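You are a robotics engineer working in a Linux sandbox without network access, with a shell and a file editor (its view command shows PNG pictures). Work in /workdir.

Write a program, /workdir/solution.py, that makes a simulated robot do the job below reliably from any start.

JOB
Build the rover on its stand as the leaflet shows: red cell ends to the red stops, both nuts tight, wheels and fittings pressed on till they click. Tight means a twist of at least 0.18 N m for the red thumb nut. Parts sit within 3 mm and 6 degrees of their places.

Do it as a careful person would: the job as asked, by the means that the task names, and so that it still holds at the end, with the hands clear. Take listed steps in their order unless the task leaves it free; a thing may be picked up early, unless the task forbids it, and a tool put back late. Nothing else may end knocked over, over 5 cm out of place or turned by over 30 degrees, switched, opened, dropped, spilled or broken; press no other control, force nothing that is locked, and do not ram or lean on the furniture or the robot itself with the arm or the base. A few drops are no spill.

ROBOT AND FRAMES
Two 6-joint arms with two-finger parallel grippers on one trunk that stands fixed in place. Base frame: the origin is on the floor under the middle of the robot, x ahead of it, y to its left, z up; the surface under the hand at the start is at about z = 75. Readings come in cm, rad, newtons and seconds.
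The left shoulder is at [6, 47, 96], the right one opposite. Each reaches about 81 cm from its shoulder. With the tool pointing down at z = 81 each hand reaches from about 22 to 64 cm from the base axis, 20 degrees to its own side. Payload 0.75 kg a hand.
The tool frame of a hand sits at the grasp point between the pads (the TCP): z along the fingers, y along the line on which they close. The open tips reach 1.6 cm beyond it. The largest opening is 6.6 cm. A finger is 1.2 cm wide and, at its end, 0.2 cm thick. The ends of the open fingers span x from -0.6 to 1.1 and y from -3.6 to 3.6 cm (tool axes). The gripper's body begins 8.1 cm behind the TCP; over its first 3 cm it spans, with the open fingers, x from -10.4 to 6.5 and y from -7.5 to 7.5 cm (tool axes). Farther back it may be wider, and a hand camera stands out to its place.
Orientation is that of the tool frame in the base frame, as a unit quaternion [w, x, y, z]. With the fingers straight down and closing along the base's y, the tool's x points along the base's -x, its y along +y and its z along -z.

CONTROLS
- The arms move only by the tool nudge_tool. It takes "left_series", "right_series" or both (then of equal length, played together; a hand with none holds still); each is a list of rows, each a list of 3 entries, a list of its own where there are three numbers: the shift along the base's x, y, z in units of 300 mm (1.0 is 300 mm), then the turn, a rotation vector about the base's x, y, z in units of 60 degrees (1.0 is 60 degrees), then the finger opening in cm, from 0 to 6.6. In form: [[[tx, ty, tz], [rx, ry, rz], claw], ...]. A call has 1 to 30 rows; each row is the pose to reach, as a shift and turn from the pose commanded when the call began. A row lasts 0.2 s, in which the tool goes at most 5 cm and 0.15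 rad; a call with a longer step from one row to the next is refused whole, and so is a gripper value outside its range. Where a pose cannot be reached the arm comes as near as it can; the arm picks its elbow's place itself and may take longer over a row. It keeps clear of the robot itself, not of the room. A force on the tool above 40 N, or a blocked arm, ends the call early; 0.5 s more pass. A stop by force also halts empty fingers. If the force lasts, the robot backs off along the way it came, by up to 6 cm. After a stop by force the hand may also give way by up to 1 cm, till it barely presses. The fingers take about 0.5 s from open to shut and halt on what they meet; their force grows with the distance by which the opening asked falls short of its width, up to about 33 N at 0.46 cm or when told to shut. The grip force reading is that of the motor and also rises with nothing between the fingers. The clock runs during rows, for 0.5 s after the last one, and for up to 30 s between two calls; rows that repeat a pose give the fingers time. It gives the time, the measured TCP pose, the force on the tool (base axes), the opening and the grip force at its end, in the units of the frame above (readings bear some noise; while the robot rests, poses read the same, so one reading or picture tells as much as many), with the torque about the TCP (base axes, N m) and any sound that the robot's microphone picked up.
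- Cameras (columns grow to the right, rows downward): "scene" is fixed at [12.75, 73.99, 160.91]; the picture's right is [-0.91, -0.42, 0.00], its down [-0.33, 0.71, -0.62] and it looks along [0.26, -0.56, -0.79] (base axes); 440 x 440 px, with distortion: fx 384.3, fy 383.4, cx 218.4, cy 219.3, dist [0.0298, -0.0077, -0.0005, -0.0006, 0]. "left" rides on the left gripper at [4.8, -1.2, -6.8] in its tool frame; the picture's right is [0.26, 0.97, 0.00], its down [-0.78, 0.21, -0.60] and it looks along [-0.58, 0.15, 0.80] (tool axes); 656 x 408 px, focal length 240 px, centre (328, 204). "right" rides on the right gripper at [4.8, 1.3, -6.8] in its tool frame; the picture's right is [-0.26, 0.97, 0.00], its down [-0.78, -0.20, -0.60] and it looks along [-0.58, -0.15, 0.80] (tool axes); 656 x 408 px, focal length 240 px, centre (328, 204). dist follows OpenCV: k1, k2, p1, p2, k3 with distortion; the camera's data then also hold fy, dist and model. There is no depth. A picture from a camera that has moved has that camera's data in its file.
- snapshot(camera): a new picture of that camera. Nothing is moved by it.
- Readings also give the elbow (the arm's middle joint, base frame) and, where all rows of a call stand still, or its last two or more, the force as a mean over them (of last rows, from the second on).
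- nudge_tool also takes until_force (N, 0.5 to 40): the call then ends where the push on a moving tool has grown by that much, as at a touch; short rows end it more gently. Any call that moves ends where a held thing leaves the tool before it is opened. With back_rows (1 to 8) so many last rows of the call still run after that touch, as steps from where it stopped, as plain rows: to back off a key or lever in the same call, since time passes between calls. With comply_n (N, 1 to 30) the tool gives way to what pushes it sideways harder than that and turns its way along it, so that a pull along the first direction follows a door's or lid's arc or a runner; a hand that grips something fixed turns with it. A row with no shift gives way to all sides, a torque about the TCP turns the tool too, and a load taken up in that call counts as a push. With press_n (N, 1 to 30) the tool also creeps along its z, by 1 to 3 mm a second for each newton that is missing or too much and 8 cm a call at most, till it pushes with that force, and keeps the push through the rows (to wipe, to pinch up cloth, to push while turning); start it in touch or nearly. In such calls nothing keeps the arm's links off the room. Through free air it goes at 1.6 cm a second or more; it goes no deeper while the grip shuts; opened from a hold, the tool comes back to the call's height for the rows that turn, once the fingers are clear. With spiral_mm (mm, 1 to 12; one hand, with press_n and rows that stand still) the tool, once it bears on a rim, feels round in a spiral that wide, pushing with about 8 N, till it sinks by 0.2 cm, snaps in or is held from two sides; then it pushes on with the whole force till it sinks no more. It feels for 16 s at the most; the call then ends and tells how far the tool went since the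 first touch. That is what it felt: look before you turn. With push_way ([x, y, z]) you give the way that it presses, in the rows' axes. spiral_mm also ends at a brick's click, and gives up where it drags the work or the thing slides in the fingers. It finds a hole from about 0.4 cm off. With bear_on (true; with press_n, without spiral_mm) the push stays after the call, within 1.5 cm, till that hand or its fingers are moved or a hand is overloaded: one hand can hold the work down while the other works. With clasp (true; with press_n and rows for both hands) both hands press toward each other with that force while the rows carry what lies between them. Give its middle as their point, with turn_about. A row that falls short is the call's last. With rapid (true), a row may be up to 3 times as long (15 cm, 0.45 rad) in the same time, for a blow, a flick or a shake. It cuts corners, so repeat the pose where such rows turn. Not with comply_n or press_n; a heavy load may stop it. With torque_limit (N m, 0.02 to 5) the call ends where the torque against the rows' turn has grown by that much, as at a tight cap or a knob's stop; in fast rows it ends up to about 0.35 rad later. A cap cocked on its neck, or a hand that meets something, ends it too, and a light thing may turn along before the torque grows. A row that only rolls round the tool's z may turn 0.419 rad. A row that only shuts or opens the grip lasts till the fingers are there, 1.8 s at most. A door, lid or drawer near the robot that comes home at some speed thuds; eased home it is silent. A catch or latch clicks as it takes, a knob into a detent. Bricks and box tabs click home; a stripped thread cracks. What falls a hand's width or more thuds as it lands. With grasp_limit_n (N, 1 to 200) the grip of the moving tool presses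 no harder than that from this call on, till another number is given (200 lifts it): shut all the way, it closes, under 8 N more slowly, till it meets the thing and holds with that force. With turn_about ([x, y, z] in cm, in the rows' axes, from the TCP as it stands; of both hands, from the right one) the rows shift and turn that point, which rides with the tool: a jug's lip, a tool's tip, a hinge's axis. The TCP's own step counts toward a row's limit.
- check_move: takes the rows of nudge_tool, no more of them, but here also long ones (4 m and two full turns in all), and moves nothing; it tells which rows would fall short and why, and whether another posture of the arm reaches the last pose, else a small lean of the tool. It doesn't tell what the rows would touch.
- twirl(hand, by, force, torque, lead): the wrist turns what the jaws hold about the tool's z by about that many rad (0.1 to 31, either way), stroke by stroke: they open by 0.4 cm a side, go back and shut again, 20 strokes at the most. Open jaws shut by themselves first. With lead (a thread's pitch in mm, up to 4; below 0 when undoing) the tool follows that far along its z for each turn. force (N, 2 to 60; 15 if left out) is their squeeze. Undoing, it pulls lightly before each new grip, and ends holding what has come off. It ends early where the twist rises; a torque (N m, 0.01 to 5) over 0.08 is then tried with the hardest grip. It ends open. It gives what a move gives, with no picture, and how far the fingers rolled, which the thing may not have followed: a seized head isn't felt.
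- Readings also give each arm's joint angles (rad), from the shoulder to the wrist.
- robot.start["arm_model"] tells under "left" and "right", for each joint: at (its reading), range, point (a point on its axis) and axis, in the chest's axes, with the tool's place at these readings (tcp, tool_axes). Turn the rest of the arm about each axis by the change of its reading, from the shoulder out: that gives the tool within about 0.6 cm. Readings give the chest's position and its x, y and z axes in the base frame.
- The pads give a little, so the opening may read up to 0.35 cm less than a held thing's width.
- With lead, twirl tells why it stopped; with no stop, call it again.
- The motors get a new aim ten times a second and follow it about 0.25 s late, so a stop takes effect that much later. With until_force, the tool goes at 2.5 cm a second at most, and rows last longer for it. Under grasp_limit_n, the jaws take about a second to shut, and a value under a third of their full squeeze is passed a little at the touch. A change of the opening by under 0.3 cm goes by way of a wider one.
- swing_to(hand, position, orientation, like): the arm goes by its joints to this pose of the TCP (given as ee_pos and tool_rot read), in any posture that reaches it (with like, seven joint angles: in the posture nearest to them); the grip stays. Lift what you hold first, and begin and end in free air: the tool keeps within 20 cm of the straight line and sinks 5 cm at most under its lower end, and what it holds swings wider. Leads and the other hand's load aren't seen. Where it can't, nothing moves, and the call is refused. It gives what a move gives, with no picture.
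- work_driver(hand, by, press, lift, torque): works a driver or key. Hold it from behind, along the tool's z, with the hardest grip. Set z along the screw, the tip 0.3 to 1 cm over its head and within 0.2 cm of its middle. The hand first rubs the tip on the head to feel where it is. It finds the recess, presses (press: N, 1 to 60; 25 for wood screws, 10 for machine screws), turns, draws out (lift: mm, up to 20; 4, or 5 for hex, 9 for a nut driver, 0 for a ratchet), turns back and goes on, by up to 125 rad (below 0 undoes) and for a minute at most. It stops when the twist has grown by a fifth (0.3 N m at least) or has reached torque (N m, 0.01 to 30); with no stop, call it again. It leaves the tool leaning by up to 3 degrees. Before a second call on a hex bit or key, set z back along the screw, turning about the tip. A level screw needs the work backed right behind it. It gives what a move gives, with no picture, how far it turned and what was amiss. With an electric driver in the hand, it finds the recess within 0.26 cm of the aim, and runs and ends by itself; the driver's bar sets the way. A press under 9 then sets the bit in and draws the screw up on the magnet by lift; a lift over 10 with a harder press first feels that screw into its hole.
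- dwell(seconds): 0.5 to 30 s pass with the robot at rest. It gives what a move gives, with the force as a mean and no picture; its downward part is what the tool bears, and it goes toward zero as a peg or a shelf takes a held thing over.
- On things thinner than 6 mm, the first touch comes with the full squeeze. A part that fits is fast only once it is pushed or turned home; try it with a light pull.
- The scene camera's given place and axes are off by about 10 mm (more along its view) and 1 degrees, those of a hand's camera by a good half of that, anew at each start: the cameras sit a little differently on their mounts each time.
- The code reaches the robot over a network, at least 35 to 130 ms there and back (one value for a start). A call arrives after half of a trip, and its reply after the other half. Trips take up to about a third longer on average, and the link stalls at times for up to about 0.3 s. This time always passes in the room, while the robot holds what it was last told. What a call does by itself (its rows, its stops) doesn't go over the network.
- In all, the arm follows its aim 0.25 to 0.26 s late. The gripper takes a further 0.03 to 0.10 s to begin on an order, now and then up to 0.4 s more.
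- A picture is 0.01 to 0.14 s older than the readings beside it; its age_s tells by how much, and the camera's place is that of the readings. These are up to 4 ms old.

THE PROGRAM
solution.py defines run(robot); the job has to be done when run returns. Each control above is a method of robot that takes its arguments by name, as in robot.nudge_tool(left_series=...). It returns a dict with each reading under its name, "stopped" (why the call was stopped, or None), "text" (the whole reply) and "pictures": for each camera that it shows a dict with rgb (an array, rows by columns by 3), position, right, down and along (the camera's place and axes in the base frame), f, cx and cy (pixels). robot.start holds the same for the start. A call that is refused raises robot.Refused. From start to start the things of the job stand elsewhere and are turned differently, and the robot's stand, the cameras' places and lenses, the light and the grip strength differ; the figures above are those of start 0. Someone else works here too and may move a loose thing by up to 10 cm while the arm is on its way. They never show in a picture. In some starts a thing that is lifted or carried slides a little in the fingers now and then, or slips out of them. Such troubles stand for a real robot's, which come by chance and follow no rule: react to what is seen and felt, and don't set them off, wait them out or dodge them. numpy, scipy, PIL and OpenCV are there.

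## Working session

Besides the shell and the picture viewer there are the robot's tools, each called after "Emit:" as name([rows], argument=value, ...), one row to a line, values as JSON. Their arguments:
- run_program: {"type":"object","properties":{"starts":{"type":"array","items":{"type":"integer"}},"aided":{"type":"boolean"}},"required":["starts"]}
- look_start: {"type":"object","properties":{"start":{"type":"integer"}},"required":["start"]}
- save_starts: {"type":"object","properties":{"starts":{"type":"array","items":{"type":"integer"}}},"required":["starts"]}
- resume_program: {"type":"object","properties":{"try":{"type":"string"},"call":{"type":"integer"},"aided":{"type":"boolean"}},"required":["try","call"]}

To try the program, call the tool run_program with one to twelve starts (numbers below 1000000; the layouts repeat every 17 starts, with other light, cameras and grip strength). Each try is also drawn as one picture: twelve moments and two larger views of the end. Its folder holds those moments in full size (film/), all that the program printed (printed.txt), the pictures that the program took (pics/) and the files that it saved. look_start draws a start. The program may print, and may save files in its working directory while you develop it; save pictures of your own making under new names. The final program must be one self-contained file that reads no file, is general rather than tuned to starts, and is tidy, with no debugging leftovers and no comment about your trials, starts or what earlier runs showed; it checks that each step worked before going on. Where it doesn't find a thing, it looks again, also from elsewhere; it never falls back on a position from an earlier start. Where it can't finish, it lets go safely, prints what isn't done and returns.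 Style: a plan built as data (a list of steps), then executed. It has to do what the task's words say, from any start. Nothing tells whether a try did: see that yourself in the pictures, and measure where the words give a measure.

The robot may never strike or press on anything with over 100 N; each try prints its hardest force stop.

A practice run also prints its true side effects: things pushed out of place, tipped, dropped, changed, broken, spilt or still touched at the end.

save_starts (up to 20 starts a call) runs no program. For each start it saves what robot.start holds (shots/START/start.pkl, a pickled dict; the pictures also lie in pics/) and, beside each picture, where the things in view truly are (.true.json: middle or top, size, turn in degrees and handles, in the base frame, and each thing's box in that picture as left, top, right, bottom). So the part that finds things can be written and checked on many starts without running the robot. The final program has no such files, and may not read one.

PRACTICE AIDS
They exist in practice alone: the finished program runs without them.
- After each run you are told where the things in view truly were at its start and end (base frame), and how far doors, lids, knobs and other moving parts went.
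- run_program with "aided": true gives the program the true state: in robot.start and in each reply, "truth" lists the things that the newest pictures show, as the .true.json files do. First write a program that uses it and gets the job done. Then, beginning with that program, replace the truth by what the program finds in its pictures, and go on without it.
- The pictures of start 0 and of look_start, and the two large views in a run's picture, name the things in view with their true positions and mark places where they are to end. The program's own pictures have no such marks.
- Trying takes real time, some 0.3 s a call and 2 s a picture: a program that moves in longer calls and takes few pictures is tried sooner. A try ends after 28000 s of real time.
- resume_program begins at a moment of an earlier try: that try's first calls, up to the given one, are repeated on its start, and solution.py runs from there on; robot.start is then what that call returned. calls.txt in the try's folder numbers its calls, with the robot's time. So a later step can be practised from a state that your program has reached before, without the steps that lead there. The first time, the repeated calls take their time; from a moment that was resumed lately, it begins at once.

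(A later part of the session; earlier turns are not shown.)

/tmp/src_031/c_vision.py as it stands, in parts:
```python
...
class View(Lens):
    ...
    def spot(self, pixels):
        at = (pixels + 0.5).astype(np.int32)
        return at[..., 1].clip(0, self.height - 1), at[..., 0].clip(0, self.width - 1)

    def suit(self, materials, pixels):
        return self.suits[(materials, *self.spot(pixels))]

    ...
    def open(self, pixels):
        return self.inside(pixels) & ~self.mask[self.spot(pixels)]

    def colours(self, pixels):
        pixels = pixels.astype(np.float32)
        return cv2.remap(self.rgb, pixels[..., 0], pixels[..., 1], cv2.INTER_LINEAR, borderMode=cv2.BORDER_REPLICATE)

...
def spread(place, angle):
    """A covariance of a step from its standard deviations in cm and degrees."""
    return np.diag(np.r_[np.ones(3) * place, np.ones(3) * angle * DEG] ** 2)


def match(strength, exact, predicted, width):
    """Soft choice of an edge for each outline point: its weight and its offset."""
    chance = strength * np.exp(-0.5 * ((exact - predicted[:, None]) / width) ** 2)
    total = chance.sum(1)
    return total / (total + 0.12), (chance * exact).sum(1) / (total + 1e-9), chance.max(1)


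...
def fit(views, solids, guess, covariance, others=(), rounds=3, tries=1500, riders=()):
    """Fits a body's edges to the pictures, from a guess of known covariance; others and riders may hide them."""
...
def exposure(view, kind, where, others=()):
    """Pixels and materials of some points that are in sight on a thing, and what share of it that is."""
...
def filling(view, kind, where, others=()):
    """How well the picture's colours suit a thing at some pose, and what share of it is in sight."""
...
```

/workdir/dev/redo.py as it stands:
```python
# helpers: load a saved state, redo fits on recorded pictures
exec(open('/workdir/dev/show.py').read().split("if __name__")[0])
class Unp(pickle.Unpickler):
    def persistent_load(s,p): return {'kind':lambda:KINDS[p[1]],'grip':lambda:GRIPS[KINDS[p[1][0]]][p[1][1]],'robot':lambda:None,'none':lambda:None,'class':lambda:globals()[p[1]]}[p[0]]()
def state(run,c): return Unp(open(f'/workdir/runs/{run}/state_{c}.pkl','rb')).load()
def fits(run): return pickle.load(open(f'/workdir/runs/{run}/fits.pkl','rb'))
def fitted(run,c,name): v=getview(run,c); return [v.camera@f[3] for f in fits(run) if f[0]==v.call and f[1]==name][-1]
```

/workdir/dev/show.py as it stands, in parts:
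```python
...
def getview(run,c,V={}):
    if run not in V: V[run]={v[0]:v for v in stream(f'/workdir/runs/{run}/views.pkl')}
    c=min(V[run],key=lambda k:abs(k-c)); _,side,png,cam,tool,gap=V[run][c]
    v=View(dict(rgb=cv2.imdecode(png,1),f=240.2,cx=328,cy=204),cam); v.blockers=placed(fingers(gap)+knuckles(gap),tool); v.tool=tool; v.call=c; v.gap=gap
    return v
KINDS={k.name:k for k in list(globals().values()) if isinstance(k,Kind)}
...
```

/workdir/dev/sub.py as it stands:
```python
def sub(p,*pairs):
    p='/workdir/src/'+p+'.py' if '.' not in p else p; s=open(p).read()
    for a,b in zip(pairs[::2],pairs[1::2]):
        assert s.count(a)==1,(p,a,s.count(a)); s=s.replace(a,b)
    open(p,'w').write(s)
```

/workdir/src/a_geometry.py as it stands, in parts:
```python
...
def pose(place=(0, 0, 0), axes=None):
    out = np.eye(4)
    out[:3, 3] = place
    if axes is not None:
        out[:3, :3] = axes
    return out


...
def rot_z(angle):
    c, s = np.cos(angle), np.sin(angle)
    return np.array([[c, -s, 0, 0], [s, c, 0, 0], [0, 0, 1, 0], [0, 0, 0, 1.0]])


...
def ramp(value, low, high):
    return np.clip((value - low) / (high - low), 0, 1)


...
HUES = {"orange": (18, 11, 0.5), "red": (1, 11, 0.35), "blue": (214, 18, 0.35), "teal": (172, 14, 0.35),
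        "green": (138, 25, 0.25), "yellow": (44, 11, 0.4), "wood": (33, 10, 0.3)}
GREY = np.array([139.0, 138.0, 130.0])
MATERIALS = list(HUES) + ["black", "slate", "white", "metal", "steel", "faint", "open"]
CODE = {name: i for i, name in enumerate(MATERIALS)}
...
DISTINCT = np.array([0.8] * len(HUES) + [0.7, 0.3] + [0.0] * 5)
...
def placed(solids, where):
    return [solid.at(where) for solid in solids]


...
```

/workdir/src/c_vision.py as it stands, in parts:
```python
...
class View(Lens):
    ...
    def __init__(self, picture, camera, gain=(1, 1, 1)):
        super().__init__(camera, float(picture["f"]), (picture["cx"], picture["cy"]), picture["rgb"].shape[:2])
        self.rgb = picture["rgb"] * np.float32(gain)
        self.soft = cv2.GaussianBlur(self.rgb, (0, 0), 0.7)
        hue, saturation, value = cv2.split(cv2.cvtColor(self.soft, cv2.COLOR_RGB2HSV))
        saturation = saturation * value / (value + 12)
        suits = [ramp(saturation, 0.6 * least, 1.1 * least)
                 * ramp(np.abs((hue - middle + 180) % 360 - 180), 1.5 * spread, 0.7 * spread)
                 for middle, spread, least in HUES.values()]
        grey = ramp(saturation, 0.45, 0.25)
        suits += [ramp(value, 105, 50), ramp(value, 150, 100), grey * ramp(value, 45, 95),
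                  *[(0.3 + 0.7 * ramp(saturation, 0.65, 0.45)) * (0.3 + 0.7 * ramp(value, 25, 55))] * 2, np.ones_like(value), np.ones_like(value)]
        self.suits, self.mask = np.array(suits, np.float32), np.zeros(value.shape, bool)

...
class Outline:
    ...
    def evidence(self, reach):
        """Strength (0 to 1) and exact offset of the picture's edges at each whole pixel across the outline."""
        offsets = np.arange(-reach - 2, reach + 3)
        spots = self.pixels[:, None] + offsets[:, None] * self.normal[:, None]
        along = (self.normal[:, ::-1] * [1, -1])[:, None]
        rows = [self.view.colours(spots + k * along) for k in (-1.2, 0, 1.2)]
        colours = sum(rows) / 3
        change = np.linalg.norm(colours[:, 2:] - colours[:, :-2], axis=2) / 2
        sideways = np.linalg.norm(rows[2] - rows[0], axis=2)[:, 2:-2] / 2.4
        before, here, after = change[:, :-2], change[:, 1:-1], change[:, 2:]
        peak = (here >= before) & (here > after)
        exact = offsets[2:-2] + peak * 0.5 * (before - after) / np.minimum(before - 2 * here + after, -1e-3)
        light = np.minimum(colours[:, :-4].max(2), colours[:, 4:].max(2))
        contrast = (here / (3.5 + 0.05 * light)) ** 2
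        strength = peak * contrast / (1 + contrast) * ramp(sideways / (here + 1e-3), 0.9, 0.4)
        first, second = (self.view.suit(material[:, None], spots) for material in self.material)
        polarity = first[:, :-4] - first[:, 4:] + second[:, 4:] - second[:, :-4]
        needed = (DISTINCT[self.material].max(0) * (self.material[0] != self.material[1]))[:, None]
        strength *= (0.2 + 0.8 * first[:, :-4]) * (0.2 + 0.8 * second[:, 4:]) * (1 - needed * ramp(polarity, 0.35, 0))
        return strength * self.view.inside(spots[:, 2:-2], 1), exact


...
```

```bash
cd /workdir && cat dev/survey_test.py; cat > /tmp/q3.py <<'E'
exec(open('/workdir/dev/redo.py').read())
import collections,glob
S=collections.defaultdict(list)
for run in sorted(glob.glob('/workdir/runs/03[12]_start*')):
    run=run.split('/')[-1]; F=[f for f in fits(run) if f[2] and f[0]>24]; rng=np.random.default_rng(0)
    by=collections.defaultdict(list)
    for f in F: by[f[1]].append(f)
    for name,L in by.items():
        for i in rng.permutation(len(L))[:12]:
            f=L[i]; v=getview(run,f[0]); k=KINDS[name]
            others=[s for g in F if g[0]==f[0] and g[1]!=name for s in placed(KINDS[g[1]].solids,v.camera@g[3])]
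            px,mat,share=exposure(v,k,v.camera@f[3],others)
            hsv=cv2.cvtColor(v.soft,cv2.COLOR_RGB2HSV)[v.spot(px)]; su=v.suit(mat,px)
            for m in np.unique(mat):
                if (mat==m).sum()>8: S[name,MATERIALS[m]].append((*np.median(np.c_[(hsv[mat==m,0]+60)%360-60,hsv[mat==m,1:]],0),su[mat==m].mean()))
for k,a in sorted(S.items()):
    a=np.array(a); P=np.percentile(a,[3,15,50,85,97],axis=0)
    print('%-8s %-7s n%3d'%(*k,len(a)),'h',P[:,0].round().astype(int),'s',P[:,1].round(2),'v',P[:,2].round().astype(int),'suit',P[:3,3].round(2))
E
python /tmp/q3.py
```

```text
exec(open('/workdir/dev/tools.py').read())
STARTS=[17,18,20,21,22,23,24,25,27,28,31,33]
NAMES={'build stand':'stand','orange chassis':'chassis','blue deck':'deck','gear motor':'motor','teal cell':'cell','rover wheel':'wheel','red thumb nut':'nut','white bumper':'bumper'}
def truth(s):
    T={}
    for f in glob.glob(f'/workdir/shots/{s}/pics/*.true.json')+glob.glob(f'/workdir/shots/{s-17}/pics/*.true.json'):
        for t in json.load(open(f))['things']: T[(t['name'],tuple(np.round(np.array(t['centre'][:2])/1.5)))]=t
    return list(T.values())
def survey(s):
    W=World(); W.log=[]; st=loadstart(s); eyes={k:Eye(W.filter,k,st) for k in ('left','right')}; L=pickle.load(open(f'/workdir/runs/010_start{s}/log.pkl','rb')); views=[]
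    for n,(side,r,p) in enumerate(L):
        e=eyes[side]; e.take(r); v=e.view(p); e.calibrate(v)
        for t in list(W.things):
            ok=W.observe(e,v,t)
            if ok is not None: W.log.append((t.kind.name+'*',W.last[1],W.last[0],ok))
        for k in KIT: W.discover(e,v,k,[0])
        e.aim(v); views.append(v); W.log.append(n)
    return W,views
if __name__=='__main__':
    for s in map(int,sys.argv[1:]):
        t0=time.time(); W,views=survey(s); T=truth(s); out=[]
        for k in KIT:
            row=[]
            for t in W.of(k):
                c=[np.array(x['centre']) for x in T if NAMES.get(x['name'])==k.name]
                err=min(norm(x-t.middle) for x in c) if c else None
                row.append('%.1f'%t.credit+('/e%.1f'%err if err is not None and err<3 else '@%.0f,%.0f,%.1f'%tuple(t.middle)))
            out.append(k.name[:3]+('' if len(row)==k.count else '!!')+' '+' '.join(row))
        print(s,'%.0fs'%(time.time()-t0),'; '.join(out))
        Q={}
        for l in W.log:
            if not isinstance(l,int): Q.setdefault(l[0].strip('*'),[]).append(l[1])
        pickle.dump(([(t.kind.name,t.pose,t.credit) for t in W.things],[(l if isinstance(l,int) else (l[0],l[1],l[2].pose,l[2].score)) for l in W.log],[v.camera for v in views]),open(f'/tmp/sv{s}.pkl','wb'))
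        if len(sys.argv)==2:
            for l in W.log:
                if isinstance(l,int): print(' <view',l)
                elif l[1]>0.35: print('%s %.2f%s'%(l[0],l[1],'' if l[0][-1]=='*' else '@%.0f,%.0f'%tuple(l[2].pose[:2,3])),end=', ')
antenna  black   n 32 h [ 25  47 222 229 239] s [0.12 0.23 0.55 0.71 0.75] v [ 3  4 11 25 34] suit [0.9  0.93 0.98]
board    black   n 48 h [ 88 149 201 217 225] s [0.18 0.37 0.78 0.88 0.89] v [14 16 25 38 51] suit [0.87 0.96 0.98]
board    green   n 48 h [127 138 149 161 169] s [0.44 0.69 0.87 0.95 0.95] v [40 54 65 76 90] suit [0.42 0.59 0.77]
board    metal   n 47 h [ 30  36 140 216 221] s [0.06 0.12 0.16 0.36 0.36] v [ 70  77 104 169 182] suit [0.8  0.82 0.9 ]
board    slate   n 37 h [183 190 195 212 218] s [0.8  0.86 0.91 0.98 0.98] v [24 36 43 53 60] suit [0.99 1.   1.  ]
bumper   black   n 57 h [ 22  31 223 233 241] s [0.13 0.33 0.46 0.59 0.72] v [ 8 13 19 28 48] suit [0.77 0.9  0.98]
bumper   white   n 75 h [20 25 30 35 38] s [0.1  0.12 0.14 0.18 0.23] v [ 73  82 134 163 185] suit [0.47 0.55 0.81]
bumper   yellow  n 21 h [44 44 45 45 47] s [0.55 0.55 0.67 0.73 0.74] v [ 84 100 119 125 138] suit [0.76 0.78 0.95]
cell     red     n 96 h [0 2 4 5 6] s [0.68 0.79 0.88 0.93 0.97] v [ 64  78 115 156 176] suit [0.69 0.76 0.89]
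cell     teal    n 96 h [171 172 173 175 175] s [0.69 0.75 0.86 0.93 0.95] v [ 51  54  69 100 120] suit [0.72 0.79 0.84]
chassis  black   n 37 h [  5   6  10  13 145] s [0.69 0.81 0.9  0.95 0.98] v [17 26 37 48 72] suit [0.54 0.71 0.82]
chassis  orange  n 94 h [15 17 20 22 23] s [0.69 0.8  0.87 0.94 0.97] v [ 84  96 115 134 147] suit [0.45 0.63 0.8 ]
chassis  red     n 18 h [  1   1   5   8 112] s [0.7  0.93 0.98 0.99 0.99] v [ 63  71  85  95 107] suit [0.3  0.7  0.87]
deck     black   n 47 h [174 218 224 227 228] s [0.61 0.75 0.86 0.92 0.95] v [14 20 25 44 60] suit [0.66 0.74 0.9 ]
deck     blue    n 72 h [212 213 214 216 217] s [0.63 0.68 0.79 0.85 0.87] v [ 81 104 122 141 152] suit [0.69 0.86 0.95]
deck     slate   n 34 h [213 216 223 228 231] s [0.57 0.63 0.82 0.96 0.97] v [15 18 30 50 87] suit [0.77 0.92 1.  ]
lidar    slate   n  7 h [11 17 22 38 39] s [0.19 0.19 0.24 0.43 0.54] v [42 47 60 71 82] suit [0.99 0.99 1.  ]
lidar    white   n 29 h [29 30 31 34 38] s [0.1  0.12 0.13 0.15 0.18] v [130 160 185 227 246] suit [0.87 0.95 0.98]
motor    black   n 96 h [  1  12  18  31 219] s [0.17 0.39 0.75 0.89 0.94] v [ 9 15 27 46 64] suit [0.66 0.78 0.94]
motor    metal   n 96 h [22 28 34 39 76] s [0.11 0.15 0.31 0.38 0.47] v [ 37  46  69 113 133] suit [0.58 0.63 0.74]
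motor    steel   n 96 h [ 11  20 113 219 223] s [0.06 0.09 0.23 0.31 0.4 ] v [ 37  56  74  93 111] suit [0.61 0.75 0.87]
nut      red     n 70 h [0 1 3 5 6] s [0.8  0.95 0.98 0.99 0.99] v [ 55  71  97 127 182] suit [0.72 0.73 0.79]
sensor   black   n 37 h [ 44 216 220 229 231] s [0.3  0.5  0.75 0.96 0.99] v [ 7 13 35 70 87] suit [0.4  0.55 0.9 ]
sensor   blue    n 44 h [212 214 215 219 222] s [0.67 0.71 0.84 0.98 0.99] v [ 41  75 109 140 166] suit [0.85 0.92 0.95]
sensor   metal   n 33 h [ 25  36  71 218 221] s [0.05 0.13 0.16 0.23 0.27] v [ 44  66 112 149 179] suit [0.67 0.85 0.96]
sensor   yellow  n 12 h [30 33 39 47 50] s [0.13 0.13 0.4  0.52 0.75] v [ 55  61  82 126 141] suit [0.   0.06 0.34]
stand    metal   n 34 h [30 30 32 35 35] s [0.17 0.33 0.41 0.49 0.56] v [ 74  81  90 133 146] suit [0.76 0.82 0.88]
stand    slate   n 40 h [  7  19  47 211 220] s [0.05 0.08 0.11 0.26 0.39] v [33 41 52 60 78] suit [0.91 0.96 0.98]
stand    wood    n 41 h [28 32 32 33 33] s [0.45 0.5  0.58 0.62 0.64] v [111 124 135 164 174] suit [0.87 0.94 0.97]
wheel    black   n 56 h [ 26  30 208 218 223] s [0.38 0.45 0.65 0.71 0.77] v [ 4  9 19 29 37] suit [0.81 0.94 0.98]
wheel    yellow  n 51 h [39 40 42 43 44] s [0.73 0.79 0.89 0.95 0.98] v [ 46  60  83 140 165] suit [0.58 0.73 0.97]
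```

```bash
cd /workdir && cp -r src /tmp/src_032 && cat dev/sub.py && cat > dev/qbench.py <<'E'
# quality of fits at recorded poses (the worst and some usual ones), and 1.5 cm beside them
exec(open('/workdir/dev/redo.py').read())
import collections,glob,re
S=collections.defaultdict(list); rng=np.random.default_rng(0)
for run in sorted(glob.glob('/workdir/runs/03[12]_start*')):
    run=run.split('/')[-1]; F=[f for f in fits(run) if f[0]>24]; Q={}
    for l in open(f'/workdir/runs/{run}/log.txt'):
        m=re.match(r'\[(\d+) .*see (\w+) (\w+) q([\d.]+) sh([\d.]+)',l)
        if m and float(m[5])>0.5: Q[int(m[1]),m[2]]=float(m[4])
    by=collections.defaultdict(dict)
    for f in F:
        if Q.get((f[0],f[1]),0)>0.26 and f[1] not in('chassis','deck','stand'): by[f[1]][f[0]]=f
    for name,L in by.items():
        L=sorted(L.values(),key=lambda f:Q[f[0],f[1]])
        for tag,f in [('low',f) for f in L[:3]]+[('mid',L[len(L)//2])]:
            v=getview(run,f[0]); k=KINDS[name]; w=v.camera@f[3]
            others=[s for g in {g[1]:g for g in F if g[0]==f[0] and g[1]!=name}.values() for s in placed(KINDS[g[1]].solids,v.camera@g[3])]
            def q(w):
                r=fit([v],k.solids,w,spread(0.1,1.5),others); return r.score*filling(v,k,r.pose,others)[0]/k.clarity
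            S[name,tag].append(q(w))
            if tag=='mid': S[name,'off']+=[q(pose(1.5*rot_z(a)[:3,0])@w) for a in rng.uniform(0,7,3)]
for name in sorted({k[0] for k in S}): print('%-8s'%name,'low',np.percentile(S[name,'low'],[0,25,50]).round(2),'mid',np.percentile(S[name,'mid'],[0,50]).round(2),'off',np.percentile(S[name,'off'],[50,90,100]).round(2))
E
python dev/qbench.py
```

```text
def sub(p,*pairs):
    p='/workdir/src/'+p+'.py' if '.' not in p else p; s=open(p).read()
    for a,b in zip(pairs[::2],pairs[1::2]):
        assert s.count(a)==1,(p,a,s.count(a)); s=s.replace(a,b)
    open(p,'w').write(s)
antenna  low [0.65 0.71 0.76] mid [0.81 0.96] off [0.02 0.51 0.96]
board    low [0.31 0.44 0.58] mid [0.49 0.81] off [0.08 0.11 0.15]
bumper   low [0.27 0.43 0.56] mid [0.49 0.82] off [0.03 0.28 0.44]
cell     low [0.51 0.74 0.87] mid [1.   1.28] off [0.01 0.05 0.19]
lidar    low [0.81 0.9  0.95] mid [0.93 0.99] off [0.04 0.86 0.95]
motor    low [0.4  0.5  0.58] mid [0.54 0.7 ] off [0.06 0.14 0.28]
nut      low [0.31 0.45 0.5 ] mid [0.52 0.6 ] off [0.01 0.01 0.02]
sensor   low [0.56 0.8  0.96] mid [1.   1.13] off [0.04 0.12 0.35]
wheel    low [0.63 0.75 0.81] mid [0.62 0.87] off [0.07 0.67 0.77]
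```

```bash
cd /workdir && cat dev/tools.py | head -8 && python - <<'E'
exec(open('dev/sub.py').read())
sub('a_geometry','"green": (138, 25, 0.25)','"green": (149, 27, 0.28)')
sub('c_vision','grey * ramp(value, 45, 95)','grey * ramp(value, 26, 62)')
E
python dev/qbench.py; python - <<'E'
exec(open('/workdir/dev/sub.py').read())
sub('c_vision','''        light = np.minimum(colours[:, :-4].max(2), colours[:, 4:].max(2))
''','''        sides = colours[:, :-4].max(2), colours[:, 4:].max(2)
        light = np.minimum(*sides)
''','''        needed = (DISTINCT''','''        polarity += np.diff(np.int32(self.material == CODE["black"]), axis=0).T * (sides[0] - sides[1]) / (light + 30)
        needed = (DISTINCT''')
E
python dev/qbench.py
```

```text
import sys,glob,pickle,json,os,time
for _f in sorted(glob.glob('/workdir/src/*.py')): exec(compile(open(_f).read(),_f,'exec'),globals())
np.set_printoptions(precision=2,suppress=True,linewidth=170)
def campose(p): return pose(p['position'],Rotation.from_matrix(np.array([p['right'],p['down'],p['along']]).T).as_matrix())
def draw(view,solids,others=(),scale=2,crop=None,text='',raw=False,ev=True):
    im=np.clip(view.rgb,0,255).astype(np.uint8)[:,:,::-1]
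    o=Outline(view,solids,others,spacing=3,most=1500)
    if crop is None:
antenna  low [0.65 0.71 0.76] mid [0.81 0.96] off [0.02 0.51 0.96]
board    low [0.43 0.71 0.74] mid [0.72 0.85] off [0.11 0.14 0.14]
bumper   low [0.48 0.55 0.73] mid [0.6  0.91] off [0.04 0.36 0.45]
cell     low [0.51 0.74 0.87] mid [1.   1.28] off [0.01 0.05 0.19]
lidar    low [0.89 0.96 1.03] mid [0.96 1.17] off [0.03 0.93 0.98]
motor    low [0.4  0.5  0.58] mid [0.54 0.7 ] off [0.06 0.14 0.28]
nut      low [0.31 0.45 0.5 ] mid [0.52 0.6 ] off [0.01 0.01 0.02]
sensor   low [0.56 0.8  0.96] mid [1.   1.13] off [0.04 0.12 0.35]
wheel    low [0.63 0.75 0.81] mid [0.62 0.87] off [0.07 0.67 0.77]
antenna  low [0.69 0.82 0.85] mid [0.71 1.03] off [0.02 0.51 0.96]
board    low [0.44 0.75 0.77] mid [0.74 0.91] off [0.08 0.14 0.15]
bumper   low [0.48 0.56 0.81] mid [0.6  0.92] off [0.05 0.36 0.45]
cell     low [0.55 0.74 0.87] mid [0.99 1.28] off [0.01 0.04 0.19]
lidar    low [0.89 0.96 1.03] mid [0.96 1.17] off [0.03 0.93 0.98]
motor    low [0.4  0.51 0.58] mid [0.55 0.7 ] off [0.06 0.15 0.32]
nut      low [0.31 0.45 0.52] mid [0.52 0.6 ] off [0.01 0.01 0.02]
sensor   low [0.56 0.85 0.97] mid [0.99 1.14] off [0.05 0.12 0.34]
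wheel    low [0.84 0.91 0.96] mid [0.66 0.98] off [0.09 0.72 0.86]
```

```bash
cd /workdir && (python dev/survey_test.py 17 18 20 21 22 23 > /tmp/s1.txt 2>&1 &) ; python dev/survey_test.py 24 25 27 28 31 33 > /tmp/s2.txt 2>&1; sleep 15; cat /tmp/s1.txt /tmp/s2.txt | sed 's#/e[0-9.]*##g' | cut -c1-420
```

```text
17 47s sta 2.9; cha 2.9; dec 3.4; whe 3.5 3.4 3.0 2.6; cel 2.1 1.9; mot!! 1.5 1.2 1.1; boa 2.0@40,15,75.8; nut 1.7 0.9; bum 2.3; lid 2.1@39,24,77.3; sen 1.7@71,-13,75.8; ant 2.0@35,-20,79.4
18 38s sta 3.2; cha 3.1; dec 3.7; whe!! 2.9@58,-7,78.4 3.0@57,-1,78.4 2.1@57,13,78.4 1.9@57,6,78.4 0.9 1.2@62,13,78.6 1.0@62,6,78.6; cel!! 4.5 1.1 1.0@56,-8,75.7; mot!! 0.9@49,-44,76.4 3.0@50,2,76.6 3.1 1.2@56,2,76.7 1.7; boa 1.8@40,32,76.1; nut 4.2 3.3; bum 2.4; lid!! 2.4@29,-10,77.5 1.2@34,-10,77.1; sen 1.8@41,21,75.7; ant!! 
20 40s sta 3.2; cha 3.2; dec 3.7; whe 3.2 3.2 3.3 3.2; cel 3.2 4.3; mot 2.5 2.6 2.0 1.0; boa 2.5@33,20,76.1; nut 3.1 2.1; bum 2.4; lid 1.2@71,-25,76.9; sen!! ; ant 1.1@36,-26,79.4
21 43s sta 2.5; cha 3.0; dec 2.6; whe!! 5.7 3.4 3.0 2.8 1.2; cel 4.5 3.1; mot 1.9 2.6 4.7 3.4; boa 1.7@36,9,75.9; nut!! 1.6 0.8 0.8; bum 2.5; lid 2.2@33,-20,77.1; sen 2.7@66,12,75.6; ant!! 2.3@40,-22,79.9 1.0@41,-23,79.3
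22 40s sta 3.6; cha 3.7; dec 5.3; whe 3.4 3.2 2.7 4.3; cel 4.4 4.2; mot 3.8 3.4 1.2 1.1; boa 2.3@33,12,76.0; nut!! 1.7 1.1 1.1 2.2; bum 2.1; lid 3.9@57,-27,77.1; sen 2.8@39,-8,76.1; ant 2.7@41,-20,79.9
23 39s sta 2.8; cha 3.4; dec 4.5; whe 3.6 3.6 3.7 3.6; cel 2.3 3.0; mot 1.1 1.1 1.1 1.1; boa!! ; nut!! 3.1 1.6 0.9; bum 1.0; lid 0.8@27,-21,77.7; sen 1.1@37,-32,75.8; ant 1.1@35,-26,79.4
24 46s sta 2.7; cha 2.7; dec 4.6; whe 3.3 3.1 2.8 2.1; cel 1.9 1.1; mot 2.5 3.1 3.0 1.1; boa 2.2@48,21,76.2; nut 1.9 1.9; bum 1.3; lid 3.3@66,-17,77.3; sen 2.8@39,-16,75.8; ant 2.1@35,-11,79.8
25 38s sta 2.6; cha 2.8; dec 4.0; whe!! 3.7 4.5 3.8 4.6 0.9 1.5; cel 3.6 3.5; mot 2.7 3.0 3.1 1.1; boa 1.0@35,0,76.7; nut 2.5 1.8; bum 2.6; lid 3.4@50,21,77.1; sen 3.8@30,-16,75.6; ant 3.2@35,-11,80.0
27 43s sta 2.7; cha 2.8; dec 2.8; whe 3.5 2.8 1.0 0.9; cel 1.2 1.1; mot 2.2 3.2 2.0 2.0; boa 2.0@58,22,76.1; nut 2.1 4.1; bum 2.3; lid 2.4@35,-17,77.2; sen 3.5@28,-2,76.0; ant 0.9@35,-8,79.1
28 43s sta 3.5; cha 2.9; dec 2.9; whe 3.2 4.6 5.0 1.6; cel!! 0.8@48,2,76.3 1.1 1.1; mot 2.5 2.9 3.0 2.7; boa 1.2@32,4,76.4; nut 3.2 2.9; bum 2.4; lid 3.1@56,25,77.1; sen 1.3@42,25,75.7; ant!! 1.0@34,-0,78.5 1.2@34,-7,79.4
31 42s sta 3.8; cha 2.7; dec 3.2; whe 3.2 2.9 4.2 1.9; cel 2.6 3.0; mot 2.5 2.5 2.2 2.9; boa 2.3@34,22,76.1; nut 3.1 3.9; bum 2.6; lid 2.4@34,6,77.3; sen 1.2@40,-17,75.8; ant 2.2@35,-11,79.8
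33 38s sta 1.8; cha 2.6; dec 4.0; whe 3.0 3.3 3.1 3.8; cel 2.4 0.9; mot 2.2 2.0 1.1 1.1; boa 2.8@30,-1,76.4; nut 1.9 0.9; bum 2.3; lid 2.5@33,35,77.2; sen 2.8@51,15,75.8; ant 3.1@36,-16,80.0
```

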